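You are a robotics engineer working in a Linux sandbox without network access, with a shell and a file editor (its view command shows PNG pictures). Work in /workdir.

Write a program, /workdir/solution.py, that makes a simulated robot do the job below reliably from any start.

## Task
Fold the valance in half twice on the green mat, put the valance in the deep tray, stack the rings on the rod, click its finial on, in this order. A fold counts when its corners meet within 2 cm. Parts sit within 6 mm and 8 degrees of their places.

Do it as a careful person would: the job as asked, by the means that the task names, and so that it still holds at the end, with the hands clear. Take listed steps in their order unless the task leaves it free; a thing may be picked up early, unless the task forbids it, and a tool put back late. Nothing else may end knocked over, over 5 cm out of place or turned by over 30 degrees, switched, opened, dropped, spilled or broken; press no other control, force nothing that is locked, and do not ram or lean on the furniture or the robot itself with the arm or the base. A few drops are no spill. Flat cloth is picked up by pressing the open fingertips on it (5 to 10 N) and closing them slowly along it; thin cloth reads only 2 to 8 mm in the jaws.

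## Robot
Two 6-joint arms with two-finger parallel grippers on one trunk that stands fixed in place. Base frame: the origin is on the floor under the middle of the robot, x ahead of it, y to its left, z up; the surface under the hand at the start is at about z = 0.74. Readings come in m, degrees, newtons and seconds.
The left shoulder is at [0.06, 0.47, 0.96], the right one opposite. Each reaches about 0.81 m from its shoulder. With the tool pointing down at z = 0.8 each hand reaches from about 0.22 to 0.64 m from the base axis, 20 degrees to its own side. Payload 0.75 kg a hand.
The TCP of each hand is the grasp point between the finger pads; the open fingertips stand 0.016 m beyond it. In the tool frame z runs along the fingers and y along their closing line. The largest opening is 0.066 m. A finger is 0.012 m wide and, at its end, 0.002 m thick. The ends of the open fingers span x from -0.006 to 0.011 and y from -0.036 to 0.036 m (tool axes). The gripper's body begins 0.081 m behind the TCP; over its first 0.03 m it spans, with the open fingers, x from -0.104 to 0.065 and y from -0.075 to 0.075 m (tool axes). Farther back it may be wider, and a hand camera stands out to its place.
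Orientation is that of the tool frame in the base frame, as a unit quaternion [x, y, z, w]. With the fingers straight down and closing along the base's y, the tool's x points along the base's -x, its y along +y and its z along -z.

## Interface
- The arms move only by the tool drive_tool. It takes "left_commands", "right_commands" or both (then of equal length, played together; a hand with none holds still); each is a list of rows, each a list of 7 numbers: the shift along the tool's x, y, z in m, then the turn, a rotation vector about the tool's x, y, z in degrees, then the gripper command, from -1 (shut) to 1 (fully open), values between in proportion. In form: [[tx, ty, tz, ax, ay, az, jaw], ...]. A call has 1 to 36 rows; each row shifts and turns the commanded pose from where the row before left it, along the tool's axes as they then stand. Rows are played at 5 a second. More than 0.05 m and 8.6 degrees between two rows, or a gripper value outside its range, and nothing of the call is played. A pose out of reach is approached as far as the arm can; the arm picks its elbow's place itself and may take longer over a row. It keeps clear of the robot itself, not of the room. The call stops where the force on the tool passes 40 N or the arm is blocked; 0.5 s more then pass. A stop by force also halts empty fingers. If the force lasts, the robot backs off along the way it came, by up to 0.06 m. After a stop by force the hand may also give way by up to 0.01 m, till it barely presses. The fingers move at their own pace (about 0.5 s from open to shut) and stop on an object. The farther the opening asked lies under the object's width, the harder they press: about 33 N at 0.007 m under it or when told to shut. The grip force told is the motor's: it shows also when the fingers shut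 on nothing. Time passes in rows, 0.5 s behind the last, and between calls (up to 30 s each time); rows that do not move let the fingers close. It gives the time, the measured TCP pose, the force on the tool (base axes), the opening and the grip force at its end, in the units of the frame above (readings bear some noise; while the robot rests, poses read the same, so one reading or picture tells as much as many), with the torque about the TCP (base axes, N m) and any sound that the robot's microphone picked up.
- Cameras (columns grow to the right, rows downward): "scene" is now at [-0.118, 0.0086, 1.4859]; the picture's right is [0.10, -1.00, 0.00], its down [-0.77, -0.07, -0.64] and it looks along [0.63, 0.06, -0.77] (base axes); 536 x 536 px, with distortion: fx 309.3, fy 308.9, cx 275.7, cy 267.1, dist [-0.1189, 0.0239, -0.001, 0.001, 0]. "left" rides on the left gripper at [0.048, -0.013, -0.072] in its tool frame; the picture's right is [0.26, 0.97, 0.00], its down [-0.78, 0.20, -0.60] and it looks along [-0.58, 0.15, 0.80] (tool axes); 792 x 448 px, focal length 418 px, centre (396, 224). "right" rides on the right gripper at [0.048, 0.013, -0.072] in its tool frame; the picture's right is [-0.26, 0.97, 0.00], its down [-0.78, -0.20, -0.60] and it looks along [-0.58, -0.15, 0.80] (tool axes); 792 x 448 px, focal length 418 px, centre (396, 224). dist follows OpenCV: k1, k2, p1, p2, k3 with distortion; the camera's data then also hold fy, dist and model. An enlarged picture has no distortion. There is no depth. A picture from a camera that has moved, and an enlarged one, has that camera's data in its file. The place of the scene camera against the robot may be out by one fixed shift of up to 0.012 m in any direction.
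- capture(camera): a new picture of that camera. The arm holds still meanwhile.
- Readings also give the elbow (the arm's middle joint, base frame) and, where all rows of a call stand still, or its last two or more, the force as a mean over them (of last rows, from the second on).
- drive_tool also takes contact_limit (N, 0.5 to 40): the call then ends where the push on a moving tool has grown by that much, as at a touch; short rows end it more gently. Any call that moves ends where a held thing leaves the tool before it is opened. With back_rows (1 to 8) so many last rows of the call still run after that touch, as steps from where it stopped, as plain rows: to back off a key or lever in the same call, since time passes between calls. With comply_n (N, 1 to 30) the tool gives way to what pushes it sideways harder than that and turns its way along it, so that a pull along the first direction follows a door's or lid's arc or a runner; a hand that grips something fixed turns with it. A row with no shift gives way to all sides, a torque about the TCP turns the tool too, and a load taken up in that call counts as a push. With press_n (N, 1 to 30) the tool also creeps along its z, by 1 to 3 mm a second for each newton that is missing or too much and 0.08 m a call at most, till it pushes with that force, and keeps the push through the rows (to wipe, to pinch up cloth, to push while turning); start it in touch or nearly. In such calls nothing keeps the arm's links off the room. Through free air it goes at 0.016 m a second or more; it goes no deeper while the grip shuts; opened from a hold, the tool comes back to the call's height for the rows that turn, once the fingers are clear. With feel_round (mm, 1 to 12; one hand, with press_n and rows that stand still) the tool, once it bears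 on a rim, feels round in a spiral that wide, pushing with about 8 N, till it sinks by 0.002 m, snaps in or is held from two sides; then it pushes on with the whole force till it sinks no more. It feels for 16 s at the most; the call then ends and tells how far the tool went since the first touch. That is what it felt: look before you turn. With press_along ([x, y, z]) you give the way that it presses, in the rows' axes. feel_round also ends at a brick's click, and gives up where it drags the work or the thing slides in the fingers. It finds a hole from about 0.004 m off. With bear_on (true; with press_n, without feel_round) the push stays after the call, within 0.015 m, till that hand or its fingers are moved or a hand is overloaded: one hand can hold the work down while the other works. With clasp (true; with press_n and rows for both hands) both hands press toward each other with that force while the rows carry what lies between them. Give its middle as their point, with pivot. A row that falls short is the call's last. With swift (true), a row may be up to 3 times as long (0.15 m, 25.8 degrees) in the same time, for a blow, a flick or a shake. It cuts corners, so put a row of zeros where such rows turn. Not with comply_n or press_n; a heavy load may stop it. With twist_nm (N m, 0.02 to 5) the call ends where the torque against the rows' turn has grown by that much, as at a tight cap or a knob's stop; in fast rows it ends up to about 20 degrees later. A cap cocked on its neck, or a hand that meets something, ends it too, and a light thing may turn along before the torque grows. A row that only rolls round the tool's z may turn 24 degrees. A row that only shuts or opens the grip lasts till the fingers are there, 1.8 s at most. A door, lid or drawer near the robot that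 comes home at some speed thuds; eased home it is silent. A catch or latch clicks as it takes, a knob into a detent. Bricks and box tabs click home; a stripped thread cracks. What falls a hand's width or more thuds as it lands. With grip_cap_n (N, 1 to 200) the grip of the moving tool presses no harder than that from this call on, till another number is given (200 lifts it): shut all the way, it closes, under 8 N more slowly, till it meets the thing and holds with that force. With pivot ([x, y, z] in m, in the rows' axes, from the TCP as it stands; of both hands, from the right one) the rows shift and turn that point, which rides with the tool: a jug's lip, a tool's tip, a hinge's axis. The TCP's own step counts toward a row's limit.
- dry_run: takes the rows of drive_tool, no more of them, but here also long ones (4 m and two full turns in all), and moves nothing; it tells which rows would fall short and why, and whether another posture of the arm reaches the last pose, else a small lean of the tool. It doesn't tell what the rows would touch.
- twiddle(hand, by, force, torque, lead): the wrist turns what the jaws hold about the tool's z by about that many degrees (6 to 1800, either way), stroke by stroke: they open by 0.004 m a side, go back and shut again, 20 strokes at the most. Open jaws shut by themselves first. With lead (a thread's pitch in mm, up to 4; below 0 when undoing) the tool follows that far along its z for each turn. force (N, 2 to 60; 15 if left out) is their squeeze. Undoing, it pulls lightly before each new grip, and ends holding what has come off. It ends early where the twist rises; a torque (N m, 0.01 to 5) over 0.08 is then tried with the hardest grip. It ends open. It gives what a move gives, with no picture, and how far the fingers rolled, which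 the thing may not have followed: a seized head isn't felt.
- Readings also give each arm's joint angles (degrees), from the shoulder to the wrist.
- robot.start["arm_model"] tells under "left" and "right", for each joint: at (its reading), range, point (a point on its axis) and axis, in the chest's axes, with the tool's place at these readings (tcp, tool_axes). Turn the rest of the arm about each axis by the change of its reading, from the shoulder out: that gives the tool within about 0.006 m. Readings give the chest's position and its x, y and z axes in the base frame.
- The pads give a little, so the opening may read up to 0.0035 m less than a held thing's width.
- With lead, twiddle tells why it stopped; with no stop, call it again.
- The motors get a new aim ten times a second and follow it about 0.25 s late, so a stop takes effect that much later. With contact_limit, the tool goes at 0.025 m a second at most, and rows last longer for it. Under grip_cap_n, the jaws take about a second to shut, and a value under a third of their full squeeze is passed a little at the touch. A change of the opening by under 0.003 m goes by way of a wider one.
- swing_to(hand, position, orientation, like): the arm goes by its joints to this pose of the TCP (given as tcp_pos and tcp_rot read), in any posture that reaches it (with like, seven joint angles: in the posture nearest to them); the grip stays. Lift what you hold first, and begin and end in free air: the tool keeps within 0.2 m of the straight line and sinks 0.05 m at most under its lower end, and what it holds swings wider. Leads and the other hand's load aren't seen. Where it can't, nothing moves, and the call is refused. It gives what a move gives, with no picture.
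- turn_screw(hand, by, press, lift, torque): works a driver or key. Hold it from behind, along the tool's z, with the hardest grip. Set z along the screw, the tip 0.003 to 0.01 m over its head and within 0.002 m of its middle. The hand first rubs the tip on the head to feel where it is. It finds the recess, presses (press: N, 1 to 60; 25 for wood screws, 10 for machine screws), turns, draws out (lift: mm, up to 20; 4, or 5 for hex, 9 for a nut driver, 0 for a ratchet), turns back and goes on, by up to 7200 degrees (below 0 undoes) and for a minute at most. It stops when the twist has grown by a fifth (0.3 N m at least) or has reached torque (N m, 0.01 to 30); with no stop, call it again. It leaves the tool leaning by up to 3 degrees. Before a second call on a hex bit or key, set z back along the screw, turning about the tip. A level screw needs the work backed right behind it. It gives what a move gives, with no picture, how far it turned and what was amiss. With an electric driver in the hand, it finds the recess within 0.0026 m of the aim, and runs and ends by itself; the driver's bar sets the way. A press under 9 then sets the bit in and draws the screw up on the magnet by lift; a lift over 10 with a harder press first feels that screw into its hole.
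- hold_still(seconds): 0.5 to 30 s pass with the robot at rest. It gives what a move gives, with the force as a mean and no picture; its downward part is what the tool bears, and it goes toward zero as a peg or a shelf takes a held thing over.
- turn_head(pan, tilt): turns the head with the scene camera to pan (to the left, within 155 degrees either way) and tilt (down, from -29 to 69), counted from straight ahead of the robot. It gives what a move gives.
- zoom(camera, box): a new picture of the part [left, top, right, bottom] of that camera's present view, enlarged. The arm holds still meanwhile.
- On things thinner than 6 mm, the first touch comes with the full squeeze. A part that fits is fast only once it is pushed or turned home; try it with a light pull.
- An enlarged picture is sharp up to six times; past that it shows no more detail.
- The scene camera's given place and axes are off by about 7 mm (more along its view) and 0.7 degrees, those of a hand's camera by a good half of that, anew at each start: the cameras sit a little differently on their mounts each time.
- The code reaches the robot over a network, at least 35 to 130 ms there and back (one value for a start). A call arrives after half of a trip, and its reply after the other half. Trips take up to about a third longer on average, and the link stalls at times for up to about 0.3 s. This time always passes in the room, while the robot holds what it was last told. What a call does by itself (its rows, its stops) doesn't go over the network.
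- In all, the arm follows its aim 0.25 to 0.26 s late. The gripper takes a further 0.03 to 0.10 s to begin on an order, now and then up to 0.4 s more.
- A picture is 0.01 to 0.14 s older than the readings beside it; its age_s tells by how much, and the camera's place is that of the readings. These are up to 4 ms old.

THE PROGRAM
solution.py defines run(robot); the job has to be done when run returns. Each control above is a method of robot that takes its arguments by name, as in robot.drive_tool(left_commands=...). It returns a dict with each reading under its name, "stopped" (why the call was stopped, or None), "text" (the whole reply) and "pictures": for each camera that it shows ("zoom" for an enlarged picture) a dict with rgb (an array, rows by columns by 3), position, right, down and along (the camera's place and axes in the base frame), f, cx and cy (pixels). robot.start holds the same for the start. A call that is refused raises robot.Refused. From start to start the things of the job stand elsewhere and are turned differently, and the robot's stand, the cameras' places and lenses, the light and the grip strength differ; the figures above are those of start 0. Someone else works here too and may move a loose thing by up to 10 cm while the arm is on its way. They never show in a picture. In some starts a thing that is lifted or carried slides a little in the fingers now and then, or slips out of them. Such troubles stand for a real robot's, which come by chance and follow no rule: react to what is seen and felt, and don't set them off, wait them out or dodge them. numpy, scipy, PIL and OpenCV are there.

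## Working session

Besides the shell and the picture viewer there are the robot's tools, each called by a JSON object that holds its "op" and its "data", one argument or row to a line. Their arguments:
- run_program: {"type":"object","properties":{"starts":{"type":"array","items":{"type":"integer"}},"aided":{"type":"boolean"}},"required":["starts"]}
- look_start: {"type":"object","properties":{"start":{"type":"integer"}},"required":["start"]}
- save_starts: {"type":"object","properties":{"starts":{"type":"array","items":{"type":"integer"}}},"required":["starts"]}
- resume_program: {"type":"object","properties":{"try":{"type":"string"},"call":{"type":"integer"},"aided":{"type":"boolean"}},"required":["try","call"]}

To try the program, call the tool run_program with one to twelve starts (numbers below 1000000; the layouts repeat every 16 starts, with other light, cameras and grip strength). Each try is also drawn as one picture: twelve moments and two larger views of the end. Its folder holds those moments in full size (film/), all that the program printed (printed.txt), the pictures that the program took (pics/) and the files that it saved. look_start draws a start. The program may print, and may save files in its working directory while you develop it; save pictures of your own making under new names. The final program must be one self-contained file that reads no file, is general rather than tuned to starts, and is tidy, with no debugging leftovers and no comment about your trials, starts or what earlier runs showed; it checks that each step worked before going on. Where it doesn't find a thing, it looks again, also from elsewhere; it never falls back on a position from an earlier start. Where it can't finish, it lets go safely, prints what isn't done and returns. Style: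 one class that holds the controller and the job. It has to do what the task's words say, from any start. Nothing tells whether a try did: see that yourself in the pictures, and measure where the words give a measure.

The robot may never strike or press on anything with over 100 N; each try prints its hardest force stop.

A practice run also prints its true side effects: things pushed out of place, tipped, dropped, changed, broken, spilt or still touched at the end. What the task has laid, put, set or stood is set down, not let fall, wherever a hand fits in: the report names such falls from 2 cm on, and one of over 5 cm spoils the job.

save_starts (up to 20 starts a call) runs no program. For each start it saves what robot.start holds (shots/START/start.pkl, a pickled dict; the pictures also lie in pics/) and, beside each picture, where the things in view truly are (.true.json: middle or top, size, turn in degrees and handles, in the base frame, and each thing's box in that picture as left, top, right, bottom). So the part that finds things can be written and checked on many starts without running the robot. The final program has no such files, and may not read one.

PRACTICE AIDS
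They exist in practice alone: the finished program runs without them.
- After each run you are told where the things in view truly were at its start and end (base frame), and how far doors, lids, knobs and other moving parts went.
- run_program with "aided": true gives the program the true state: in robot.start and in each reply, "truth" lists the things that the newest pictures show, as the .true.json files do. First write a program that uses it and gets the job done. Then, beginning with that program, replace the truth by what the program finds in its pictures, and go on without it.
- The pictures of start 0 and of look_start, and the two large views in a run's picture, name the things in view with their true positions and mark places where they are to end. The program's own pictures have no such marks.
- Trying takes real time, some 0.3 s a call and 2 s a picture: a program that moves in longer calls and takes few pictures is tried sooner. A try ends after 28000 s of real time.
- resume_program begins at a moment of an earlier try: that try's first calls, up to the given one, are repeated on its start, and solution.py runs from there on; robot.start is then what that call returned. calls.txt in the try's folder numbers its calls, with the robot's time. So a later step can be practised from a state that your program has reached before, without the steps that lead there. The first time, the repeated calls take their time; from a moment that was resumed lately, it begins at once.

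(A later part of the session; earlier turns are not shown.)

```bash
cd /workdir && sed -n 1,480p solution.py
```

```text
"""Open out and fold a valance, lay it in the deep tray, stack the rings on the rod, click the finial on.

All places are kept in the frame of the cutting mat, whose printed grid serves to correct the
cameras and, through the hand cameras, the arms.  Poses are 4 x 4 matrices; a hand's pose is that
of the point between its fingertips.
"""
import contextlib

import cv2
import numpy as np
from scipy import ndimage
from scipy.optimize import least_squares
from scipy.spatial.transform import Rotation

HANDS = ("left", "right")
UP = np.array([0.0, 0.0, 1.0])
MAT_Z = 0.74
MAT_RGB = np.array([85.0, 122.0, 88.0], np.float32)   # pictures are balanced to give the mat this colour
GRID = 0.05
MAX_GAP = 0.066
TIP = np.array([0.003, 0.0, 0.016])   # middle of the fingertips in the tool frame
PRESS = 0.002                         # how far below the surface the fingertips are sent, for 5 to 10 N
REACH = 0.578                         # shoulder to wrist, with the elbow still a little bent
WRIST_BEND = np.radians(119)
SIGHTS = ((0.34, 0.18, 0.19, 10, 0), (0.56, 0.17, 0.15, -25, 25), (0.56, 0.3, 0.16, -70, 0),   # x, y, height, yaw and lean
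          (0.42, 0.4, 0.15, -110, 0), (0.3, 0.3, 0.15, -45, -12), (0.45, 0.25, 0.15, -20, 10),  # from which to see the grid
          (0.6, 0.35, 0.15, -30, 20), (0.36, 0.2, 0.15, -60, 0))

VALANCE = np.array([0.477, 0.347])
FOLDED = {1: np.array([0.24, 0.349]), 2: np.array([0.235, 0.167])}   # the top layer's size, by number of folds
TOUCH = {1: 0.0025, 2: 0.006}         # height of fingertips that draw along the top layer only
PLEAT = 0.0021, 0.0045                # what the jaws read on a single layer that is pleated well
MEET = 0.02                           # corners this close have met
RUMPLED = 0.96                        # part of its length that a rumpled edge spans
DEEP_TRAY = np.array([0.30, 0.24, 0.03])
RING_TRAY = np.array([0.21, 0.15, 0.009])
TRAY_FLOOR, TRAY_RIM = 0.005, 0.005
RING_RADIUS, RING_HEIGHT = 0.021, 0.0105
BASE_RADIUS, BASE_HEIGHT = 0.040, 0.0155
SHAFT_RADIUS, SHAFT_TOP, PEG_TOP = 0.0113, 0.078, 0.089
FINIAL = ((0.015, 0), (0.0167, 0.003), (0.017, 0.018), (0.0132, 0.027), (0.006, 0.031))   # radius and height
PARTS = {"ring": (RING_RADIUS, RING_HEIGHT / 2, 0.0008),   # radius, its height, and that of the fingertips
         "finial": (0.0165, 0.014, 0.0055)}
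LIKE_ENOUGH = {"ring": 0.55, "finial": 0.5, "rod": 0.55, "deep tray": 0.8, "ring tray": 0.8}


class Failed(Exception):
    """A step could not be finished."""


class Slipped(Exception):
    """The cloth is not, or no longer, in both hands."""


class Job:
    def __init__(self, robot):
        self.robot = robot
        self.state = robot.start
        self.phase = None                                  # where the grid's lines lie
        self.scene_error = np.eye(4)
        self.gains = {}
        self.hangs = 0                                     # how often the valance has been hung out, which turns it over
        self.stacked = 0
        self.misses = []                                   # places where a part has been tried for
        self.carried = None                                # the part in the left hand, and where it was taken
        self.tray_home = None                              # where the deep tray belongs, while it is drawn up
        self.shoulder, self.links = {}, {}
        for hand in HANDS:
            model = robot.start["arm_model"][hand]
            points = np.array([model["point"][i] for i in (1, 3, 5)] + [model["tcp"]])
            self.shoulder[hand] = points[0] + robot.start["chest position"]
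            self.links[hand] = np.linalg.norm(np.diff(points, axis=0), axis=1)
        self.errors = {hand: np.zeros(19) for hand in HANDS}
        self.sightings = {hand: [] for hand in HANDS}
        self.tip_pixels = {}
        self.command = {hand: self.reading(hand) for hand in HANDS}
        self.goal = {hand: self.where(hand) for hand in HANDS}
        self.adrift = set(HANDS)                           # hands whose command isn't known exactly
        self.gap = {hand: MAX_GAP for hand in HANDS}

    # ------------------------------------------------------------------ geometry

    @staticmethod
    def pose(position=(0, 0, 0), axes=np.eye(3)):
        pose = np.eye(4)
        pose[:3, :3], pose[:3, 3] = axes, position
        return pose

    @staticmethod
    def turn(vector):
        return cv2.Rodrigues(np.asarray(vector, float))[0]

    @staticmethod
    def turn_of(axes):
        return Rotation.from_matrix(axes).as_rotvec()

    @staticmethod
    def unit(vector):
        vector = np.asarray(vector, float)
        return vector / max(np.linalg.norm(vector), 1e-12)

    @staticmethod
    def at(point, height):
        """The point over the given one at this height above the mat."""
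        return np.array([point[0], point[1], MAT_Z + height])

    @staticmethod
    def left_of(direction):
        return np.array([-direction[1], direction[0]])

    @staticmethod
    def heading(yaw):
        return np.array([np.cos(np.radians(yaw)), np.sin(np.radians(yaw))])

    @staticmethod
    def yaw_of(direction):
        return np.degrees(np.arctan2(direction[1], direction[0]))

    def shifted(self, pose, shift):
        return self.pose(pose[:3, 3] + shift, pose[:3, :3])

    def between(self, first, second, part):
        turn = self.turn_of(second[:3, :3] @ first[:3, :3].T)
        return self.pose(first[:3, 3] + part * (second[:3, 3] - first[:3, 3]),
                         self.turn(part * turn) @ first[:3, :3])

    def apart(self, first, second):
        """Distance and angle in degrees between two poses."""
        return (np.linalg.norm(second[:3, 3] - first[:3, 3]),
                np.degrees(np.linalg.norm(self.turn_of(first[:3, :3].T @ second[:3, :3]))))

    def downward(self, position, yaw=0.0, lean=0.0, roll=0.0):
        """Fingers down, the hand camera looking along yaw; the fingertips lean that way and roll to the left of it."""
        return self.pose(position, Rotation.from_euler("ZXY", [yaw, roll, 180 - lean], degrees=True).as_matrix())

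    # ------------------------------------------------------------------ cameras

    def camera_pose(self, picture):
        axes = np.stack([picture["right"], picture["down"], picture["along"]], axis=1)
        return self.pose(picture["position"], Rotation.from_matrix(axes).as_matrix())

    @staticmethod
    def rays(view, pixels):
        """Directions of pixels in the camera's own axes."""
        pixels = np.asarray(pixels, float).reshape(-1, 2) + 0.5
        return np.c_[(pixels - (view["cx"], view["cy"])) / view["f"], np.ones(len(pixels))]

    @staticmethod
    def project(view, points):
        local = (np.asarray(points, float) - view["pose"][:3, 3]) @ view["pose"][:3, :3]
        depth = np.maximum(local[..., 2:], 1e-3)
        return local[..., :2] / depth * view["f"] + (view["cx"] - 0.5, view["cy"] - 0.5)

    @staticmethod
    def colours(rgb):
        """Logarithms of red, green and blue as multiples of the mat's."""
        return cv2.split(np.log((cv2.GaussianBlur(rgb, (0, 0), 0.8) + 3) / (MAT_RGB + 3)))

    def is_mat(self, rgb):
        red, green, blue = self.colours(rgb)
        return (np.abs(red - green) < 0.24) & (np.abs(blue - green) < 0.2) & (green > -1.2)

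    def balanced(self, camera, rgb):
        """The picture without the camera's colour cast; at first the mat is taken to be its greenest bright part."""
        rgb = rgb.astype(np.float32)
        if camera not in self.gains:
            red, green, blue = self.colours(cv2.GaussianBlur(rgb, (0, 0), 2))
            bright = green > np.percentile(green, 90) - 0.9
            tint = np.stack([red - green, blue - green], axis=-1)[bright]
            greenest = tint[:, 0] + 0.25 * tint[:, 1]
            self.gains[camera] = MAT_RGB / np.median(rgb[bright][greenest < np.percentile(greenest, 15)], axis=0)
        clipped = rgb > 248
        mat = self.is_mat(rgb * self.gains[camera]) & ~clipped.any(axis=2)
        if mat.mean() > 0.05:
            self.gains[camera] = MAT_RGB / np.median(rgb[mat], axis=0)
        rgb *= self.gains[camera]
        return np.where(clipped, rgb.max(axis=2, keepdims=True), rgb)

    def grid_marks(self, view):
        """Rays to the middles of the mat's lines, and the normals of the planes that hold the lines."""
        inside = ndimage.binary_erosion(self.is_mat(view["rgb"]), iterations=5)
        if inside.sum() < 500:
            return np.zeros((0, 3)), np.zeros((0, 3))
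        level = np.log(view["rgb"].sum(axis=2) + 30)
        gx, gy, gxx, gxy, gyy = (ndimage.gaussian_filter(level, 1.6, order=order)
                                 for order in ((0, 1), (1, 0), (0, 2), (1, 1), (2, 0)))
        weight = np.hypot((gxx - gyy) / 2, gxy) * inside * (gxx + gyy < 0)
        angle = np.arctan2(-cv2.GaussianBlur(2 * gxy * weight, (0, 0), 3),
                           -cv2.GaussianBlur((gxx - gyy) * weight, (0, 0), 3)) / 2
        nx, ny = np.cos(angle), np.sin(angle)
        bend = gxx * nx * nx + 2 * gxy * nx * ny + gyy * ny * ny
        offset = -(gx * nx + gy * ny) / np.minimum(bend, -1e-9)
        crest = inside & (bend < -3 * np.median(np.abs(bend[inside]))) & (np.abs(offset) < 0.6)
        _, labels, stats, _ = cv2.connectedComponentsWithStats(crest.astype(np.uint8))
        crest &= (stats[:, 4] >= 10)[labels]
        rows, columns = np.nonzero(crest)
        pixels = np.c_[columns + (offset * nx)[crest], rows + (offset * ny)[crest]]
        rays = self.rays(view, pixels)
        normals = np.cross(rays, self.rays(view, pixels + np.c_[-ny[crest], nx[crest]]))
        return rays, normals / np.linalg.norm(normals, axis=1, keepdims=True)

    def level_by_grid(self, rays, normals, axes):
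        """Camera axes in which the mat's lines run along x and y."""
        for width in (0.12, 0.08, 0.05, 0.04, 0.03, 0.03):
            turned = normals @ axes.T
            along = np.eye(3)[(np.abs(turned[:, 1]) < np.abs(turned[:, 0])).astype(int)]
            miss = (turned * along).sum(axis=1)
            weight = ((rays @ axes.T)[:, 2] < -0.3) / (1 + (miss / width) ** 2) ** 2
            slope = np.cross(turned, along)
            step = np.linalg.solve(slope.T @ (slope * weight[:, None]) + 0.3 * np.eye(3), slope.T @ (weight * miss))
            axes = self.turn(-step) @ axes
        return axes

    def fit_grid(self, views, guess, rough):
        """The pose near the guess from which the views show the mat's grid, or None."""
        rays, normals = (np.vstack(part) for part in zip(*map(self.grid_marks, views)))
        if len(rays) < 300:
            return None
        axes = self.level_by_grid(rays, normals, guess[:3, :3]) if rough else guess[:3, :3]
        turned = np.abs(normals @ axes.T)[:, :2]
        keep = (turned.min(axis=1) < 0.12) & ((rays @ axes.T)[:, 2] < -0.35)
        rays, across = rays[keep], turned[keep].argmax(axis=1)
        if np.bincount(across, minlength=2).min() < 100:
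            return None
        each, sides = np.arange(len(rays)), np.eye(3)[across]
        down = rays @ axes.T
        spread = down[:, :2] / -down[:, 2:]
        heights = guess[2, 3] - MAT_Z + np.arange(-0.025, 0.025, 0.001)
        waves = np.exp(2j * np.pi / GRID * np.outer(heights, spread[each, across]) - (spread ** 2).sum(axis=1) / 2)
        sums = waves @ sides[:, :2]
        best = np.abs(sums).sum(axis=1).argmax()
        place = np.r_[-np.angle(sums[best]) * GRID / (2 * np.pi), heights[best]]
        for width in (8, 6, 4, 3, 2, 1.5, 1, 1):
            down = rays @ axes.T
            spread = down[:, :2] / -down[:, 2:]
            slant = spread[each, across]
            miss = (place[across] + place[2] * slant + GRID / 2) % GRID - GRID / 2
            pixel = place[2] * np.sqrt((1 + (spread ** 2).sum(axis=1)) * (1 + slant ** 2)) / views[0]["f"]
            weight = 1 / (pixel * (1 + (miss / width / np.maximum(0.001, 0.7 * pixel)) ** 2)) ** 2
            push = place[2] * (sides + np.outer(slant, UP)) / -down[:, 2:]
            slope = np.c_[np.cross(down, push), sides[:, :2], slant]
            normal = slope.T @ (slope * weight[:, None]) + 1e3 * np.eye(6)
            step = -np.linalg.solve(normal, slope.T @ (weight * miss))
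            axes, place = self.turn(step[:3]) @ axes, place + step[3:]
        doubt = np.sqrt(np.diag(np.linalg.inv(normal)))
        if np.mean(np.abs(miss) < 1.2 * pixel) < 0.9 or doubt[:3].max() > 0.002 or doubt[3:].max() > 0.0012:
            return None
        if self.phase is None:
            self.phase = guess[:2, 3] - place[:2]
        shift = (place[:2] + self.phase - guess[:2, 3] + GRID / 2) % GRID - GRID / 2
        return self.pose(self.at(guess[:2, 3] + shift, place[2]), axes)

    # ------------------------------------------------------------------ arm model

    def reading(self, hand):
        return self.pose(self.state[hand + "_tcp_pos"], Rotation.from_quat(self.state[hand + "_tcp_rot"]).as_matrix())

    def joints(self, hand, tool):
        """Axis of each joint, and a point on it, with the tool at this pose and the elbow up."""
        upper, fore, palm = self.links[hand]
        shoulder, wrist = self.shoulder[hand], tool[:3, 3] - palm * tool[:3, 2]
        span = min(np.linalg.norm(wrist - shoulder), upper + fore - 1e-4)
        out = self.unit(wrist - shoulder)
        hinge = self.unit(np.cross(UP, out))
        foot = (span ** 2 + upper ** 2 - fore ** 2) / (2 * span)
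        elbow = shoulder + foot * out + np.sqrt(max(upper ** 2 - foot ** 2, 0)) * np.cross(out, hinge)
        forearm = self.unit(wrist - elbow)
        return [(UP, shoulder), (hinge, shoulder), (hinge, elbow), (forearm, wrist),
                (self.unit(np.cross(forearm, tool[:3, 2])), wrist), (tool[:3, 2], wrist)]

    def arm_error(self, joints, errors):
        """The motion that takes the tool from where it is read to where it is."""
        shoulder, elbow = joints[0][1], joints[2][1]
        tilt = self.turn([*errors[9:11], 0])
        motion = self.pose(shoulder - tilt @ shoulder + errors[6:9], tilt)
        stretch = {2: errors[11] * self.unit(elbow - shoulder), 3: errors[12] * joints[3][0]}
        for index, (axis, point) in enumerate(joints):
            turn = self.turn(axis * errors[index])
            motion = motion @ self.pose(point - turn @ point + stretch.get(index, 0), turn)
        return motion

    def true_pose(self, hand, read):
        return self.arm_error(self.joints(hand, read), self.errors[hand]) @ read @ self.pose(TIP)

    def command_for(self, hand, pose):
        tool = read = pose @ self.pose(-TIP)
        for _ in range(4):
            read = np.linalg.inv(self.arm_error(self.joints(hand, read), self.errors[hand])) @ tool
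        return read

    def where(self, hand):
        return self.true_pose(hand, self.reading(hand))

    def mounted(self, mount, errors):
        """The hand camera's true pose in the tool frame, from the one that is told."""
        return self.pose(mount[:3, 3] + errors[13:16], self.turn(errors[16:19]) @ mount[:3, :3])

    def fit_arm(self, hand):
        """Joint offsets, link lengths and camera mount that explain all that the hand camera has seen."""
        usual = np.repeat([0.03, 0.06, 0.008, 0.005, 0.001, 0.005, 0.007], [3, 3, 3, 2, 2, 3, 3])

        def misses(errors):
            parts = [errors / usual]
            for read, joints, mount, seen in self.sightings[hand]:
                camera = self.arm_error(joints, errors) @ read @ self.mounted(mount, errors)
                parts += [(camera[:3, 3] - seen[:3, 3]) / 0.0004,
                          cv2.Rodrigues(camera[:3, :3] @ seen[:3, :3].T)[0].ravel() / 0.0015]
            if hand in self.tip_pixels:
                view, pixels = self.tip_pixels[hand]
                camera = dict(view, pose=self.mounted(view["mount"], errors))
                parts.append((self.project(camera, self.tip_corners(hand)) - pixels).ravel() / 2)
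            return np.concatenate(parts)

        wanted = self.command_for(hand, self.goal[hand])
        self.errors[hand] = least_squares(misses, self.errors[hand], x_scale=usual, loss="soft_l1", f_scale=2,
                                          max_nfev=15).x
        self.goal[hand] = self.true_pose(hand, wanted)

    @staticmethod
    def tip_corners(hand):
        """The four inner corners of the open fingertips in the tool frame."""
        side = (MAX_GAP / 2 + 0.0006) * (1 if hand == "left" else -1)
        return TIP + [(0.0048, -side, 0), (-0.0048, -side, 0), (0.0048, side, 0), (-0.0048, side, 0)]

    def find_tips(self, hand, views):
        """Find the open fingertips: what stays dark in views of different backgrounds."""
        rgb = np.array([cv2.GaussianBlur(view["rgb"], (0, 0), 0.7) for view in views], np.float32)
        green = np.sort(rgb[..., 1] - 0.5 * rgb[..., 0], axis=0)[-2]
        dark = green < 0.55 * np.median(green[:60])
        flip = 1 if hand == "left" else -1
        expected = self.project(dict(views[0], pose=self.mounted(views[0]["mount"], self.errors[hand])),
                                self.tip_corners(hand))
        rows, columns = np.nonzero(ndimage.binary_opening(dark))
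        points, pixels = np.c_[columns, rows], []
        for near, way in zip(expected, ((1, -1), (1, 0.25), (-0.3, -1), (-1, -0.15))):
            close = points[np.abs(points - near).max(axis=1) < 55]
            if not len(close):
                return
            score = close @ (way[0] * flip, way[1])
            pixels.append(close[score > score.max() - 0.7].mean(axis=0))
        if np.abs(pixels - expected).max() < 45:
            self.tip_pixels[hand] = ({key: views[0][key] for key in ("f", "cx", "cy", "mount")}, np.array(pixels))

    # ------------------------------------------------------------------ moving

    def joint_change(self, joints, start, end):
        """The small turns of the joints that take the tool from start to end."""
        columns = [np.r_[np.cross(axis, start[:3, 3] - point), axis] for axis, point in joints]
        motion = np.r_[end[:3, 3] - start[:3, 3], self.turn_of(end[:3, :3] @ start[:3, :3].T)]
        return np.linalg.lstsq(np.transpose(columns), motion, rcond=3e-3)[0]

    @staticmethod
    def slack(joints):
        """How far each joint rests from its command after turning forward, and after turning back."""
        weight = joints[5][1] + 0.1 * joints[5][0]
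        arm, forearm = (np.linalg.norm((weight - joints[index][1])[:2]) for index in (1, 2))
        sag = [0, min(2.8 * arm - 0.24, 1.2), np.clip(7.7 * forearm - 1.5, 0.4, 1.4), 0, 0, 0.05]
        friction = [np.interp(arm, (0.35, 0.6), (0.35, 0.15)), min(0.1 + 1.3 * arm, 0.78), 0.5, 0.2, 0.18, 0.35]
        return np.radians(np.subtract(sag, friction)), np.radians(np.add(sag, friction))

    def commands(self, hand, poses, insist):
        """Commands that lead the poses by as much as the joints will stay behind."""
        last, command, commands = self.reading(hand), self.command[hand], []
        lag = self.joint_change(self.joints(hand, last), command, last)
        for pose in poses:
            if pose is not None:
                wanted = self.command_for(hand, pose)
                joints = self.joints(hand, wanted)
                low, high = self.slack(joints)
                if insist:
                    low, high = np.minimum(low, lag), np.maximum(high, lag)
                lag = np.clip(lag - 8 * self.joint_change(joints, last, wanted), low, high)
                led = self.arm_error(joints, np.r_[-lag, np.zeros(13)]) @ wanted
                length, angle = self.apart(command, led)
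                last, command = wanted, self.between(command, led, 1 / max(1, length / 0.049, angle / 8.4))
            commands.append(command)
        return commands

    def row(self, start, end, gap):
        shift = start[:3, :3].T @ (end[:3, 3] - start[:3, 3])
        turn = np.degrees(self.turn_of(start[:3, :3].T @ end[:3, :3]))
        return [float(value) for value in (*shift, *turn, np.clip(2 * gap / MAX_GAP - 1, -1, 1))]

    def play(self, steps, insist=False, **options):
        """Play one call of (pose, gap) steps for each hand named; no pose holds still.  True if it ran to its end."""
        rows, ends = {}, {}
        for hand, own in steps.items():
            poses, gaps = zip(*own)
            commands = [self.command[hand]] + self.commands(hand, poses, insist)
            rows[hand + "_commands"] = [self.row(*step) for step in zip(commands, commands[1:], gaps)]
            ends[hand] = commands[-1]
        self.state = self.robot.drive_tool(**rows, **options)
        whole = not self.state["stopped"] and "out of reach" not in self.state["text"]
        for hand, own in steps.items():
            self.gap[hand] = own[-1][1]
            if whole:
                self.command[hand] = ends[hand]
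                self.goal[hand] = ([self.goal[hand]] + [pose for pose, _ in own if pose is not None])[-1]
            else:
                self.command[hand], self.goal[hand] = self.reading(hand), self.where(hand)
                self.adrift.add(hand)
        return whole

    def move(self, paths, speed=0.2, gap=None, rest=0, **options):
        """Take the hands together through their lists of poses, the jaws going to gap on the way."""
        poses = {hand: [self.goal[hand]] + (path if isinstance(path, list) else [path]) for hand, path in paths.items()}
        steps = {hand: [] for hand in paths}
        for leg in range(len(next(iter(poses.values()))) - 1):
            length, angle = np.max([self.apart(*own[leg:leg + 2]) for own in poses.values()], axis=0)
            count = int(np.ceil(max(1, angle / 7.5, 5 * length / speed) - 1e-3))
            for hand, own in poses.items():
                steps[hand] += [(self.between(own[leg], own[leg + 1], (index + 1) / count),
                                 self.gap[hand] if gap is None else gap) for index in range(count)]
        steps = {hand: own + own[-1:] * rest for hand, own in steps.items()}
        for first in range(0, len(next(iter(steps.values()))), 36):
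            if not self.play({hand: own[first:first + 36] for hand, own in steps.items()}, **options):
                return False
        return True

    def settle(self, hands, within=0.001, tries=3):
        """Take out what the joints' friction has left between the hands and their goals."""
        for _ in range(tries):
            off = [hand for hand in hands if self.apart(self.where(hand), self.goal[hand])[0] > within]
            if not off:
                break
            self.play({hand: [(self.goal[hand], self.gap[hand])] for hand in off}, insist=True)

    def grip(self, hands, gap, rows=1, **options):
        """Bring the jaws to this gap, evenly over so many rows."""
        return self.play({hand: [(None, own) for own in np.linspace(self.gap[hand], gap, rows + 1)[1:]]
                          for hand in hands}, **options)

    def anchor(self, hand):
        """After a stop the robot's command isn't known exactly; in free air, set it anew."""
        if hand not in self.adrift:
            return
        command = self.command_for(hand, self.goal[hand])
        with contextlib.suppress(self.robot.Refused):
            self.state = self.robot.swing_to(hand=hand, position=command[:3, 3].tolist(),
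                                             orientation=Rotation.from_matrix(command[:3, :3]).as_quat().tolist(),
                                             like=list(map(float, self.state[hand + "_joint angles"])))
            self.command[hand] = command
            self.adrift.remove(hand)

    def can_reach(self, hand, poses):
        commands = [self.command[hand]] + [self.command_for(hand, pose) for pose in poses]
        rows = [self.row(*step, self.gap[hand]) for step in zip(commands, commands[1:])]
        return "every row is in reach" in self.robot.dry_run(**{hand + "_commands": rows})

    def bearing(self, hand, place):
        return self.yaw_of(place[:2] - self.shoulder[hand][:2])

    def wrist_span(self, hand, pose):
        return np.linalg.norm(pose[:3, 3] - (self.links[hand][2] + TIP[2]) * pose[:3, 2] - self.shoulder[hand])

    def reachable(self, hand, pose, axis=None):
        """The pose, leaning about a level axis by as much as the arm needs to reach it; near the trunk, only sideways."""
        if axis is None:
            outward = (pose[:3, 3] - self.shoulder[hand]) * (np.clip(10 * pose[0, 3] - 3, 0, 1), 1, 0)
            axis = self.unit(np.cross(outward, UP))
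        for lean in np.radians(np.arange(0, 65, 1)):
            leaning = self.pose(pose[:3, 3], self.turn(lean * axis) @ pose[:3, :3])
            forearm = self.joints(hand, leaning @ self.pose(-TIP))[3][0]
            if self.wrist_span(hand, leaning) <= REACH and forearm @ leaning[:3, 2] > np.cos(WRIST_BEND):
                break
        return leaning

    def travel(self, poses, gap=None):
        """Go through free air to these poses, turning each wrist the way round that its range allows."""
        paths = {}
        for hand, pose in poses.items():
            ends = self.goal[hand], pose
            twists = [(self.yaw_of(-end[:, 0]) - self.bearing(hand, end[:3, 3]) + 180) % 360 - 180 for end in ends]
            middle = self.between(*ends, 0.5)
            if abs(twists[1] - twists[0]) > 60:
                middle = self.downward(middle[:3, 3], self.bearing(hand, middle[:3, 3]) + np.mean(twists))
            paths[hand] = [self.reachable(hand, middle), pose]
        self.move(paths, speed=0.25, gap=gap)
        for hand in poses:
            self.anchor(hand)
```

```bash
cd /workdir && sed -n 481,960p solution.py
```

```text
    def rest_pose(self, hand):
        side = 1 if hand == "left" else -1
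        return self.downward(self.at((0.24, 0.44 * side), 0.3), -15 * side)

    def park(self, *hands):
        self.travel({hand: self.rest_pose(hand) for hand in hands})

    # ------------------------------------------------------------------ looking

    def hand_view(self, hand, learn=True):
        """A picture of a hand's camera with its true pose; the grid in it improves the arm's model."""
        picture = self.robot.capture(camera=hand)["pictures"][hand]
        read, told = self.reading(hand), self.camera_pose(picture)
        mount, joints = np.linalg.inv(read) @ told, self.joints(hand, read)
        guess = self.arm_error(joints, self.errors[hand]) @ read @ self.mounted(mount, self.errors[hand])
        view = dict(picture, rgb=self.balanced(hand, picture["rgb"]), mount=mount, pose=guess)
        seen = self.fit_grid([view], guess, rough=len(self.sightings[hand]) < 2)
        if seen is not None:
            view["pose"] = seen
            if learn:
                self.sightings[hand].append((read, joints, mount, seen))
                self.fit_arm(hand)
        return view

    def scene_view(self, centre, size):
        """An enlarged picture of the scene camera that is about size wide at centre."""
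        head = self.head
        local = (centre - head["pose"][:3, 3]) @ head["pose"][:3, :3]
        lens = np.array([[head["f"], 0, head["cx"]], [0, head.get("fy", head["f"]), head["cy"]], [0, 0, 1]])
        middle = cv2.projectPoints(local[None], np.zeros(3), np.zeros(3), lens, head.get("dist"))[0].ravel()
        limits = np.array(head["rgb"].shape[1::-1])
        half = np.clip(size / 2 * head["f"] / local[2], limits.min() / 12, limits.min() / 2)
        middle = np.clip(middle, half, limits - half)
        box = [int(round(value)) for value in (*(middle - half), *(middle + half))]
        picture = self.robot.zoom(camera="scene", box=box)["pictures"]["zoom"]
        return dict(picture, rgb=self.balanced("scene", picture["rgb"]), pose=self.camera_pose(picture) @ self.scene_error)

    def top_view(self, view, centre, size, height=0.0, pixel=0.001):
        """The view redrawn from above, and the place on the mat of each of its pixels."""
        steps = (np.arange(round(size / pixel)) + 0.5) * pixel - size / 2
        places = np.stack(np.meshgrid(centre[0] - steps, centre[1] - steps, indexing="ij"), axis=-1)
        pixels = self.project(view, np.dstack([places, np.full(places.shape[:2], MAT_Z + height)])).astype(np.float32)
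        return cv2.remap(view["rgb"], pixels[..., 0], pixels[..., 1], cv2.INTER_LINEAR), places

    def calibrate(self):
        """Show each hand camera the mat from several poses, then set the scene camera right."""
        self.head = dict(self.robot.start["pictures"]["scene"])
        self.head["pose"] = self.camera_pose(self.head)
        views = {hand: [] for hand in HANDS}
        for hand in HANDS:
            self.anchor(hand)
        for x, y, height, yaw, lean in SIGHTS:
            self.move({hand: self.downward(self.at((x, y * side), height), yaw * side, lean)
                       for hand, side in zip(HANDS, (1, -1))}, gap=MAX_GAP, rest=1)
            for hand in HANDS:
                views[hand].append(self.hand_view(hand))
            if min(map(len, self.sightings.values())) >= 5:
                break
        if min(map(len, self.sightings.values())) < 2:
            raise Failed("the hand cameras do not show the mat's grid")
        for hand in HANDS:
            self.find_tips(hand, views[hand])
            self.fit_arm(hand)
        self.move({hand: self.rest_pose(hand) for hand in HANDS})
        views = []
        for centre, size in (((0.5, 0.3), 0.5), ((0.55, -0.15), 0.5), ((0.35, 0.2), 0.35), ((0.7, 0.1), 0.35), ((0.3, -0.1), 0.35)):
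            views.append(self.scene_view(self.at(centre, 0), size))
            seen = self.fit_grid(views, views[0]["pose"], rough=False) if len(views) > 1 else None
            if seen is not None:
                self.scene_error = np.linalg.inv(views[0]["pose"]) @ seen
                return
        raise Failed("the scene camera does not show the mat's grid")

    # ------------------------------------------------------------------ finding solid things

    @staticmethod
    def lathe(profile, angles=range(0, 360, 10)):
        """Points of a (radius, height) profile turned about the vertical."""
        return np.array([(radius * np.cos(angle), radius * np.sin(angle), height)
                         for radius, height in profile for angle in np.radians(angles)])

    def shape(self, kind):
        """A thing as convex parts, with the origin under its middle."""
        arc = np.radians(np.arange(-90, 270, 30))
        if kind == "ring":
            section = np.c_[RING_RADIUS - 0.0038 + 0.0038 * np.cos(arc), RING_HEIGHT / 2 * (1 + np.sin(arc))]
            return [self.lathe(section, (start, start + 15)) for start in range(0, 360, 15)]
        if kind == "rod":
            stack = [(RING_RADIUS, BASE_HEIGHT), (RING_RADIUS, BASE_HEIGHT + (self.stacked - 0.3) * RING_HEIGHT)]
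            return [self.lathe(profile) for profile in (
                [(BASE_RADIUS, 0), (BASE_RADIUS, BASE_HEIGHT - 0.001)], stack,
                [(SHAFT_RADIUS, 0), (SHAFT_RADIUS, SHAFT_TOP - 0.005), (0.0085, SHAFT_TOP)], [(0.004, 0), (0.004, PEG_TOP)])]
        if kind == "finial":
            return [self.lathe(FINIAL)]
        size = DEEP_TRAY if kind == "deep tray" else RING_TRAY
        return [size * [(x, y, z) for x in (-0.5, 0.5) for y in (-0.5, 0.5) for z in (0, 1)]]

    def likeness(self, kind, rgb, pixel):
        """How much each pixel looks like the thing, from -1 to 1; the dark fingers and the picture's margin say nothing."""
        red, green, blue = self.colours(rgb)
        if kind == "ring":
            browner = ndimage.white_tophat(1.5 * red - 2.5 * green, int(0.05 / pixel))
            likeness = np.min([red - green - 0.42, browner - 0.62, blue - green + 0.75], axis=0) / 0.12
        elif kind == "finial":
            likeness = np.maximum(np.min([red - green - 0.22, blue - green + 0.1, blue + 0.45], axis=0), blue - 0.6) / 0.07
        elif kind == "rod":
            likeness = (np.hypot(red - green, blue - green) - 0.3) / 0.15
        else:
            likeness = (np.minimum(red - green, red - blue) - 0.28) / 0.15
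        hidden = cv2.dilate(((red < -0.55) & (red - green > 0.2)).astype(np.uint8), self.disc(2))
        return np.clip(likeness, -1, 1) * (1 - hidden), 1.0 - hidden.astype(np.float32)

    def edges(self, rgb):
        """Strength and doubled direction of the edges in a picture, as two channels."""
        red, green, blue = self.colours(rgb)
        slopes = [cv2.Sobel(part, -1, 0, 1) + 1j * cv2.Sobel(part, -1, 1, 0)
                  for part in (2 * (red - green), 2 * (blue - green), green)]
        field = sum(slope ** 2 for slope in slopes)
        field /= (np.sqrt(np.abs(field)) + 0.1) * (np.sqrt(np.abs(field)) + 0.6)
        return np.dstack([field.real, field.imag]).astype(np.float32)

    def depth_map(self, view, parts, foot, level, pixel):
        """How many pixels each lies inside the outline that the parts, standing at foot, show in a top view at this level."""
        eye, outlines = view["pose"][:3, 3], []
        for part in parts:
            rays = part + foot - eye
            outlines.append((foot - eye - rays * (MAT_Z + level - eye[2]) / rays[:, 2:])[:, 1::-1] / pixel)
        half = int(np.abs(np.vstack(outlines)).max()) + 8
        inside = np.zeros((3 * (2 * half + 1),) * 2, np.uint8)
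        for outline in outlines:
            cv2.fillConvexPoly(inside, cv2.convexHull(np.int32(np.round(16 * (3 * (outline + half) + 1)))), 1, shift=4)
        depth = (cv2.distanceTransform(inside, cv2.DIST_L2, 5) - cv2.distanceTransform(1 - inside, cv2.DIST_L2, 5)) / 3
        return cv2.resize(depth, (2 * half + 1,) * 2, interpolation=cv2.INTER_AREA)

    def locate(self, view, kind, near, search, floor=0.0, yaws=(0.0,), pixel=0.0005):
        """The places within search of near where the view shows such a thing, as (score, place, yaw), best first."""
        parts = self.shape(kind)
        level = floor + parts[0][:, 2].mean()
        depths = [self.depth_map(view, [part @ self.turn(np.radians(yaw) * UP).T for part in parts],
                                 self.at(near, floor), level, pixel) for yaw in yaws]
        steps, most = int(search / pixel) + 1, max(map(len, depths))
        depths = [np.pad(depth, (most - len(depth)) // 2, constant_values=-9) for depth in depths]
        rgb, _ = self.top_view(view, near, (most + 2 * steps) * pixel, level, pixel)
        (likeness, seen), edges = self.likeness(kind, rgb, pixel), self.edges(rgb)

        def mean(picture, weights, signs):
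            return (cv2.matchTemplate(picture, np.float32(signs), cv2.TM_CCORR)
                    / np.maximum(cv2.matchTemplate(seen, weights, cv2.TM_CCORR), 0.35 * weights.sum()))

        scores = []
        for depth in depths:
            border, line = depth * np.exp(-depth ** 2 / 8), np.exp(-depth ** 2 / 2)
            normal = np.exp(2j * np.arctan2(*np.gradient(depth)[::-1]))
            colour = np.minimum(mean(likeness, np.abs(border), border), mean(likeness, *[np.maximum(border, 0)] * 2) + 0.2)
            outline = mean(edges * seen[..., None], line, np.dstack([line * normal.real, line * normal.imag]))
            scores.append(0.6 * colour + outline)
        best, found = np.max(scores, axis=0), []
        peaks = (best == ndimage.maximum_filter(best, int(0.03 / pixel))) & (best > 0.3)
        for row, column in np.argwhere(peaks[1:-1, 1:-1]) + 1:
            index = np.argmax([score[row, column] for score in scores])
            lines = scores[index][row - 1:row + 2, column], scores[index][row, column - 1:column + 2]
            fine = [(a - c) / min(2 * (a - 2 * b + c), -1e-6) for a, b, c in lines]
            place = near[:2] - pixel * (np.array([row, column]) - steps + np.clip(fine, -1, 1))
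            found.append((best[row, column], place, yaws[index]))
        return sorted(found, key=lambda item: -item[0])

    def silhouette(self, view, parts, foot):
        mask = np.zeros(view["rgb"].shape[:2], np.uint8)
        for part in parts:
            cv2.fillConvexPoly(mask, cv2.convexHull(np.int32(np.round(self.project(view, part + foot)))), 1)
        return mask

    def without(self, view, kind, foot):
        """The view with a thing blacked out."""
        hidden = cv2.dilate(self.silhouette(view, self.shape(kind), foot), self.disc(2))
        return dict(view, rgb=view["rgb"] * (1 - hidden)[..., None])

    def find(self, view, kind, near, search, floor=0.0, pixel=0.0005):
        """The place of the best match that is good enough, or None."""
        found = self.locate(view, kind, near, search, floor, pixel=pixel)
        return found[0][1] if found and found[0][0] > LIKE_ENOUGH[kind] else None

    def find_tray(self, view, kind, near):
        """A tray's middle and the direction of its long side in degrees, or None."""
        found = self.locate(view, kind, near, 0.2, yaws=np.arange(-90, 90, 3), pixel=0.003)
        if found and found[0][0] > LIKE_ENOUGH[kind]:
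            found = self.locate(view, kind, found[0][1], 0.01, yaws=found[0][2] + np.arange(-3, 3.1, 0.5), pixel=0.001) + found
            return found[0][1:]
        return None

    # ------------------------------------------------------------------ finding the valance

    @staticmethod
    def disc(radius):
        return cv2.getStructuringElement(cv2.MORPH_ELLIPSE, (2 * int(radius) + 1,) * 2)

    def cloth_mask(self, rgb):
        """The valance in a top view: blue checks and the pale ones next to them."""
        red, green, blue = np.exp(self.colours(rgb))
        checks = ndimage.binary_opening((blue > 1.22 * red) & (blue > 1.22 * green), iterations=2)
        mask = (green ** 2 < 0.8 * red * blue) & (blue > 0.68 * red) & ((blue > 0.7) | (blue > 1.3 * red))
        mask &= ndimage.distance_transform_edt(~checks) < 24
        labels, count = ndimage.label(ndimage.binary_opening(ndimage.binary_fill_holes(mask)))
        if not count or checks.sum() < 300:
            return None
        return labels == 1 + np.argmax(ndimage.sum(checks, labels, np.arange(count) + 1))

    def see_cloth(self, centre, size, height=0.003):
        """The valance's outline, counterclockwise; if it isn't wholly within size of centre, look wider."""
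        for centre, size in ((centre, size), ((0.5, 0.0), 1.1)):
            view = self.scene_view(self.at(centre, 0), size)
            rgb, places = self.top_view(view, centre, size, height)
            mask = self.cloth_mask(rgb)
            if mask is not None and not (mask[[0, -1]].any() or mask[:, [0, -1]].any()):
                break
        if mask is None:
            raise Failed("the valance is not in view")
        self.cloth_view = view
        contour = max(cv2.findContours(mask.astype(np.uint8), cv2.RETR_EXTERNAL, cv2.CHAIN_APPROX_NONE)[0], key=len)
        return places[contour[:, 0, 1], contour[:, 0, 0]]

    def extreme(self, outline, direction):
        """The tip of an outline in this direction."""
        score = outline @ self.unit(direction)
        return outline[score > score.max() - 0.0015].mean(axis=0) + 0.001 * self.unit(direction)

    def corners(self, outline):
        """Near right, far right, far left and near left corner of an outline that is roughly a rectangle."""
        ahead = self.heading((cv2.minAreaRect(np.float32(outline))[2] + 45) % 90 - 45)
        return np.array([self.extreme(outline, x * ahead + y * self.left_of(ahead))
                         for x, y in ((-1, -1), (1, -1), (1, 1), (-1, 1))])

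    def count_folds(self, outline):
        """How often the valance is folded, by the sides and the area of its outline; None if it lies in disorder."""
        corners = self.corners(outline)
        sides = np.linalg.norm(np.roll(corners, -1, axis=0) - corners, axis=1)
        for folds, (size, slack) in enumerate(((VALANCE, 0.075), (FOLDED[1] + 0.005, 0.025), (FOLDED[2] + 0.006, 0.025))):
            if np.abs(sides - np.tile(size, 2)).max() < slack and cv2.contourArea(np.float32(outline)) > 0.85 * size.prod():
                return folds
        return None

    def along(self, outline, corner, way, distance):
        """The point at this distance from a corner along the outline, counterclockwise or not, and the way inward there."""
        line = np.roll(outline, -np.linalg.norm(outline - corner, axis=1).argmin(), axis=0)
        line = np.roll(line[::-1], 1, axis=0) if way < 0 else line
        line = ndimage.gaussian_filter1d(line[:len(line) // 2], 8, axis=0, mode="nearest")
        line[0] = corner
        lengths = np.r_[0, np.cumsum(np.linalg.norm(np.diff(line, axis=0), axis=1))]
        before, point, after = np.transpose([np.interp(distance + np.array([-0.03, 0, 0.03]), lengths, part) for part in line.T])
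        return point, way * self.left_of(self.unit(after - before))

    def middles(self, outline):
        """The middle of the near edge, the way inward there, and the middle of the far edge."""
        corners = self.corners(outline)
        (near, inward), (far, _) = (self.along(outline, corners[start], 1, np.linalg.norm(corners[start] - corners[end]) / 2)
                                    for start, end in ((3, 0), (1, 2)))
        return near, inward, far

    def flap_holds(self, outline):
        """Where to pinch both ends of a short edge whose one corner is folded over, as (point, closing direction), or None."""
        hull = cv2.convexHull(np.float32(outline))[:, 0].astype(float)
        spans = np.linalg.norm(hull[:, None] - hull, axis=2)
        free, opposite = sorted(hull[list(np.unravel_index(spans.argmax(), spans.shape))], key=lambda end: end[1])
        beside = self.left_of(opposite - free)
        crease_end, other_crease = self.extreme(outline, -beside), self.extreme(outline, beside)
        crease_start = self.extreme(outline, self.left_of(free - crease_end))
        short, long = RUMPLED * VALANCE[::-1] - np.linalg.norm([crease_start - free, crease_end - opposite], axis=1)
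        crease = np.linalg.norm(crease_end - crease_start)
        if min(short, long) < 0.08 or abs(np.hypot(short, long) - crease) > 0.04:
            return None
        way, foot = self.unit(crease_end - crease_start), (crease ** 2 + short ** 2 - long ** 2) / (2 * crease)
        tip = crease_start + foot * way + np.sqrt(short ** 2 - foot ** 2) * self.left_of(way)
        holds = {}
        for hand, corner, ends, (inset, margin) in (("left", tip, (crease_end, crease_start), (0.032, 0.023)),
                                                    ("right", free, (other_crease, crease_start), (0.024, 0.028))):
            lengthwise, crosswise = (self.unit(end - corner) for end in ends)
            holds[hand] = (corner + inset * lengthwise + margin * crosswise, lengthwise)
        return holds

    def edge_holds(self, outline, inset):
        """Where to pinch the two corners that lie nearest to the robot, as (point, closing direction)."""
        corners, holds = self.corners(outline), {}
        for hand, index, way in (("left", 3, -1), ("right", 0, 1)):
            lengthwise, crosswise = (self.unit(self.along(outline, corners[index], own, 0.06)[0] - corners[index])
                                     for own in (way, -way))
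            holds[hand] = (corners[index] + inset * lengthwise + 0.026 * crosswise, lengthwise)
        return holds

    def checks(self, corner, yaw, low, high, height):
        """The cloth's checks as last seen, from low to high millimetres inside the near left corner."""
        ahead, steps = self.heading(yaw), np.arange(low, high) / 1000
        places = corner + steps[:, None, None] * ahead - steps[:, None] * self.left_of(ahead)
        pixels = np.float32(self.project(self.cloth_view, np.dstack([places, np.full(places.shape[:2], MAT_Z + height)])))
        red, _, blue = self.colours(cv2.remap(self.cloth_view["rgb"], pixels[..., 0], pixels[..., 1], cv2.INTER_LINEAR))
        return blue - red

    def learn_corner(self, outline):
        """Note how the checks lie at the flat valance's near left corner, which stays on top in both folds."""
        corners = self.corners(outline)
        self.corner_checks = self.checks(corners[3], self.yaw_of(corners[2] - corners[3]), 3, 45, 0.002)

    def bare_strip(self, edge, ahead):
        """How far the top layer's near edge lies behind this point of the outline, by its checks."""
        scores = cv2.matchTemplate(self.checks(edge + 0.035 * self.left_of(ahead), self.yaw_of(ahead), 1, 66, 0.004),
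                                   self.corner_checks, cv2.TM_CCOEFF_NORMED)
        return (cv2.minMaxLoc(scores)[3][1] - 2) / 1000

    def see_corners(self, outline, size, height):
        """The folded valance's corners at its near left, as steps inward from the near and the left edge.

        The top layer's is found by its checks, and by its size one repeat of them is told from the next; those that lie
        farthest out show in the outline.  Gives where the steps begin, their two ways, and the top, nearest and leftmost corner.
        """
        corners = self.corners(outline)
        yaw = self.yaw_of(corners[2] - corners[3])
        ways = np.array([self.heading(yaw), self.heading(yaw - 90)])
        origin = (outline[np.linalg.norm(outline - corners[3], axis=1) < 0.022] @ ways.T).min(axis=0) @ ways
        expected = (np.diag(ways @ corners[[2, 0]].T) - size) @ ways
        steps, matches = np.stack(np.mgrid[-3:28, -3:28], axis=-1).reshape(-1, 2) / 1000, []
        for own in yaw + np.arange(-12, 13, 3):
            scores = cv2.matchTemplate(self.checks(origin, own, 0, 72, height), self.corner_checks, cv2.TM_CCOEFF_NORMED).ravel()
            places = origin + steps @ np.array([self.heading(own), self.heading(own - 90)])
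            ranks = scores - 3 * np.linalg.norm(places - expected, axis=1)
            matches.append((ranks.max(), places[ranks.argmax()]))
        top = ways @ (max(matches, key=lambda match: match[0])[1] - origin) - 0.001
        edge = (outline - origin) @ ways.T
        nearest, leftmost = self.edge_end(edge), self.edge_end(edge[:, ::-1])[::-1]
        return origin, ways, top, nearest + (0.001, -0.002), leftmost - 0.001

    @staticmethod
    def edge_end(points):
        """Where the edge ends that runs down the second axis toward the origin."""
        points = points[(points[:, 0] < 0.025) & (points[:, 1] < 0.06)]
        edge = points[points[:, 1] > 0.028]
        slant = np.clip(np.polyfit(edge[:, 1], edge[:, 0], 1)[0], -0.2, 0.2) if len(edge) > 10 else 0
        return points[np.argmin(points @ (1, 0.2 - slant))]

    # ------------------------------------------------------------------ handling cloth

    def across(self, hand, point, closing, height):
        """A pose at the point whose fingers close along this direction, leaning outward as needed."""
        ahead = self.left_of(closing)
        ahead = ahead * np.sign(ahead @ (point - self.shoulder[hand][:2]))
        pose = self.downward(self.at(point, height), self.yaw_of(ahead))
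        return self.reachable(hand, pose, -pose[:3, 1])

    def has_cloth(self, hand):
        return self.state[hand + "_finger_gap"] > 0.0008

    def come_down(self, poses, gap):
        """Bring the open hands down on these poses from above."""
        self.travel({hand: self.reachable(hand, self.shifted(pose, 0.1 * UP)) for hand, pose in poses.items()}, gap)
        self.move({hand: self.reachable(hand, self.shifted(pose, 0.03 * UP)) for hand, pose in poses.items()}, grip_cap_n=200)
        self.move(poses, speed=0.05)

    def rise(self, hands, height=0.1):
        """Take the hands straight up, to this height at least."""
        lifts = {hand: max(MAT_Z + height - self.goal[hand][2, 3], 0) * UP for hand in hands}
        self.move({hand: self.reachable(hand, self.shifted(self.goal[hand], lift)) for hand, lift in lifts.items()}, speed=0.12)
        for hand in hands:
            self.anchor(hand)

    def pinch(self, poses, gap=0.04, aside=(0, 0), tries=3):
        """Pleat up the cloth between the fingers at both hands' poses.

        A hand that gets none tries again, farther in, lower and aside.  So does the right one, which always
        takes a single layer, if that doesn't lie in it as one flat pleat.
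        """
        middle = np.mean([pose[:3, 3] for pose in poses.values()], axis=0)
        for tries_left in reversed(range(tries)):
            self.come_down(poses, gap)
            if not self.grip(poses, 0.003, 6):
                self.grip(poses, 0.003, 2)
            self.grip(poses, 0.0, 3, grip_cap_n=8)
            poor = tries_left and not PLEAT[0] < self.state["right_finger_gap"] < PLEAT[1]
            poses = {hand: self.shifted(pose, 0.002 * self.unit(middle - pose[:3, 3]) + (*aside, -0.001))
                     for hand, pose in poses.items() if not self.has_cloth(hand) or (poor and hand == "right")}
            if not poses:
                return
            self.grip(poses, gap, 2)
            self.rise(poses, 0.05)
        raise Slipped

    def scoop(self, holds, reach=0.032):
        """Slide one finger under a folded edge while the other comes over it; holds are (edge, way inward, yaw)."""
        def pose(hand, gap):
            edge, inward, yaw = holds[hand]
            tilt = np.radians(16 if hand == "left" else 23)
            axes = self.turn(tilt * np.cross(np.r_[inward, 0], UP)) @ self.downward(UP, yaw)[:3, :3]
            closing = axes[:, 1] * np.sign(axes[:2, 1] @ inward)
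            lower = self.at(edge + (reach - 0.002 - 0.09 * gap - gap * np.cos(tilt)) * inward, 0.002 * np.sin(tilt))
            lean = closing * np.sign(np.cross(lower - self.shoulder[hand], UP) @ closing)
            return self.reachable(hand, self.pose(lower + gap / 2 * closing, axes), lean)

        gaps = np.linspace(reach + 0.002, 0.006, 8)
        self.come_down({hand: pose(hand, gaps[0]) for hand in holds}, gaps[0])
        if not self.play({hand: [(pose(hand, gap), gap) for gap in gaps[1:]] for hand in holds}):
            self.play({hand: [(pose(hand, gaps[-1]), gaps[-1])] * 2 for hand in holds})
        self.grip(holds, 0.0, 3, grip_cap_n=12)
        if not all(map(self.has_cloth, holds)):
            raise Slipped

    def take_hold(self, stretch=0.0):
        """Note how the two hands hold the cloth, to carry it as on a bar.  Gives the bar's middle and direction."""
        left, right = (self.goal[hand][:2, 3] for hand in HANDS)
        heading = self.yaw_of(left - right) - 90
        self.span = np.linalg.norm(left - right) + stretch
        self.hold = {hand: self.turn(-np.radians(heading) * UP) @ self.goal[hand][:3, :3] for hand in HANDS}
        return (left + right) / 2, heading

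    def bar(self, heading, stations):
        """The hands' paths that take the bar, square to the heading, through (x, y, height) stations."""
        paths = {}
        for hand, side in zip(HANDS, (1, -1)):
            axes = self.turn(np.radians(heading) * UP) @ self.hold[hand]
            offset = side * self.span / 2 * self.left_of(self.heading(heading))
            paths[hand] = [self.reachable(hand, self.pose(self.at(offset + (x, y), height), axes)) for x, y, height in stations]
        return paths

    def carry(self, heading, stations, speed=0.12, rest=0):
        """Take the bar through these stations, as long as both hands have the cloth."""
        paths = self.bar(heading, stations)
        if all(map(self.has_cloth, HANDS)):
            self.move(paths, speed, rest=rest)
        if not all(self.has_cloth(hand) and self.apart(self.goal[hand], paths[hand][-1])[0] < 0.015 for hand in HANDS):
            raise Slipped
        for hand in HANDS:
            self.anchor(hand)

    def lay(self, heading, start, path, gap, sweep, speed=0.1):
        """Hang the cloth, lay it down along a path of (distance from start, height), and sweep the open fingers out of it."""
        stations = [(*(start + distance * self.heading(heading)), height) for distance, height in path + sweep]
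        self.carry(heading, stations[:1], rest=4)
        self.carry(heading, stations[1:len(path)], speed)
        self.grip(HANDS, gap, 2)
        self.move(self.bar(heading, stations[len(path):]), speed=0.1)
        self.park(*HANDS)

    # ------------------------------------------------------------------ the valance

    def see_tray(self):
        """The deep tray's middle and the direction of its long side."""
        for centre, size in (((0.43, -0.28), 0.6), ((0.5, -0.2), 1.1)):
            tray = self.find_tray(self.scene_view(self.at(centre, 0), size), "deep tray", np.array(centre))
            if tray is not None:
                return tray
        raise Failed("the deep tray is not to be seen")

    def choose_lane(self):
        """Where to fold: where both hands reach, left of the deep tray and beyond the mat's near edge."""
        centre, yaw = self.see_tray()
        left = centre[1] + np.abs(self.heading(yaw)[::-1]) @ DEEP_TRAY[:2] / 2
        self.lane = max(0.035, left + VALANCE[1] / 2 + 0.015)
        rgb, places = self.top_view(self.scene_view(self.at((0.3, 0), 0), 0.5), (0.3, 0), 0.4, pixel=0.002)
        self.near = max(0.25, places[self.is_mat(rgb).mean(axis=1) > 0.3, 0, 0].min(initial=0.3) + 0.018)

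    def open_out(self, outline):
        """Hang the valance by the ends of a short edge and lay it down flat."""
        flap = None if self.hangs else self.flap_holds(outline)
        holds = flap or self.edge_holds(outline, 0.01 if self.count_folds(outline) == 0 else 0.028)
        if np.linalg.norm(holds["left"][0] - holds["right"][0]) < 0.18:
            raise Failed("the valance lies in a heap")
        self.pinch({"left": self.across("left", *holds["left"], 0.002 if flap else -PRESS),
                    "right": self.across("right", *holds["right"], -PRESS)}, 0.036)
        self.rise(HANDS, 0.08)
        self.hold = {hand: self.downward(UP, yaw)[:3, :3] for hand, yaw in zip(HANDS, (-90, 90))}
        for heading, x, height, slack in ((-30 if flap else 0, 0.4, 0.25, 0.085), (0, 0.3, 0.48, 0.072)):
            self.span = VALANCE[1] - slack
            self.carry(heading, [(x, self.lane, height)], 0.2)
        self.hangs += 1
        self.span = VALANCE[1] - 0.062
        path = [(-0.06, 0.5), (-0.04, 0.46), (0.055, 0.385), (0.275, 0.17), (0.385, 0.06), (0.42, 0.03)]
        self.lay(0, np.array([0.275, self.lane]), path, 0.024, [(0.425, 0.07), (0.33, 0.15)], 0.15)

    def fold_first(self, outline):
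        """Lift the valance by the middles of its long edges, so that it hangs double, and lay it down so."""
        self.learn_corner(outline)
        corners = self.corners(outline)
        edges = {hand: self.along(outline, corners[index], way, VALANCE[0] / 2)
```

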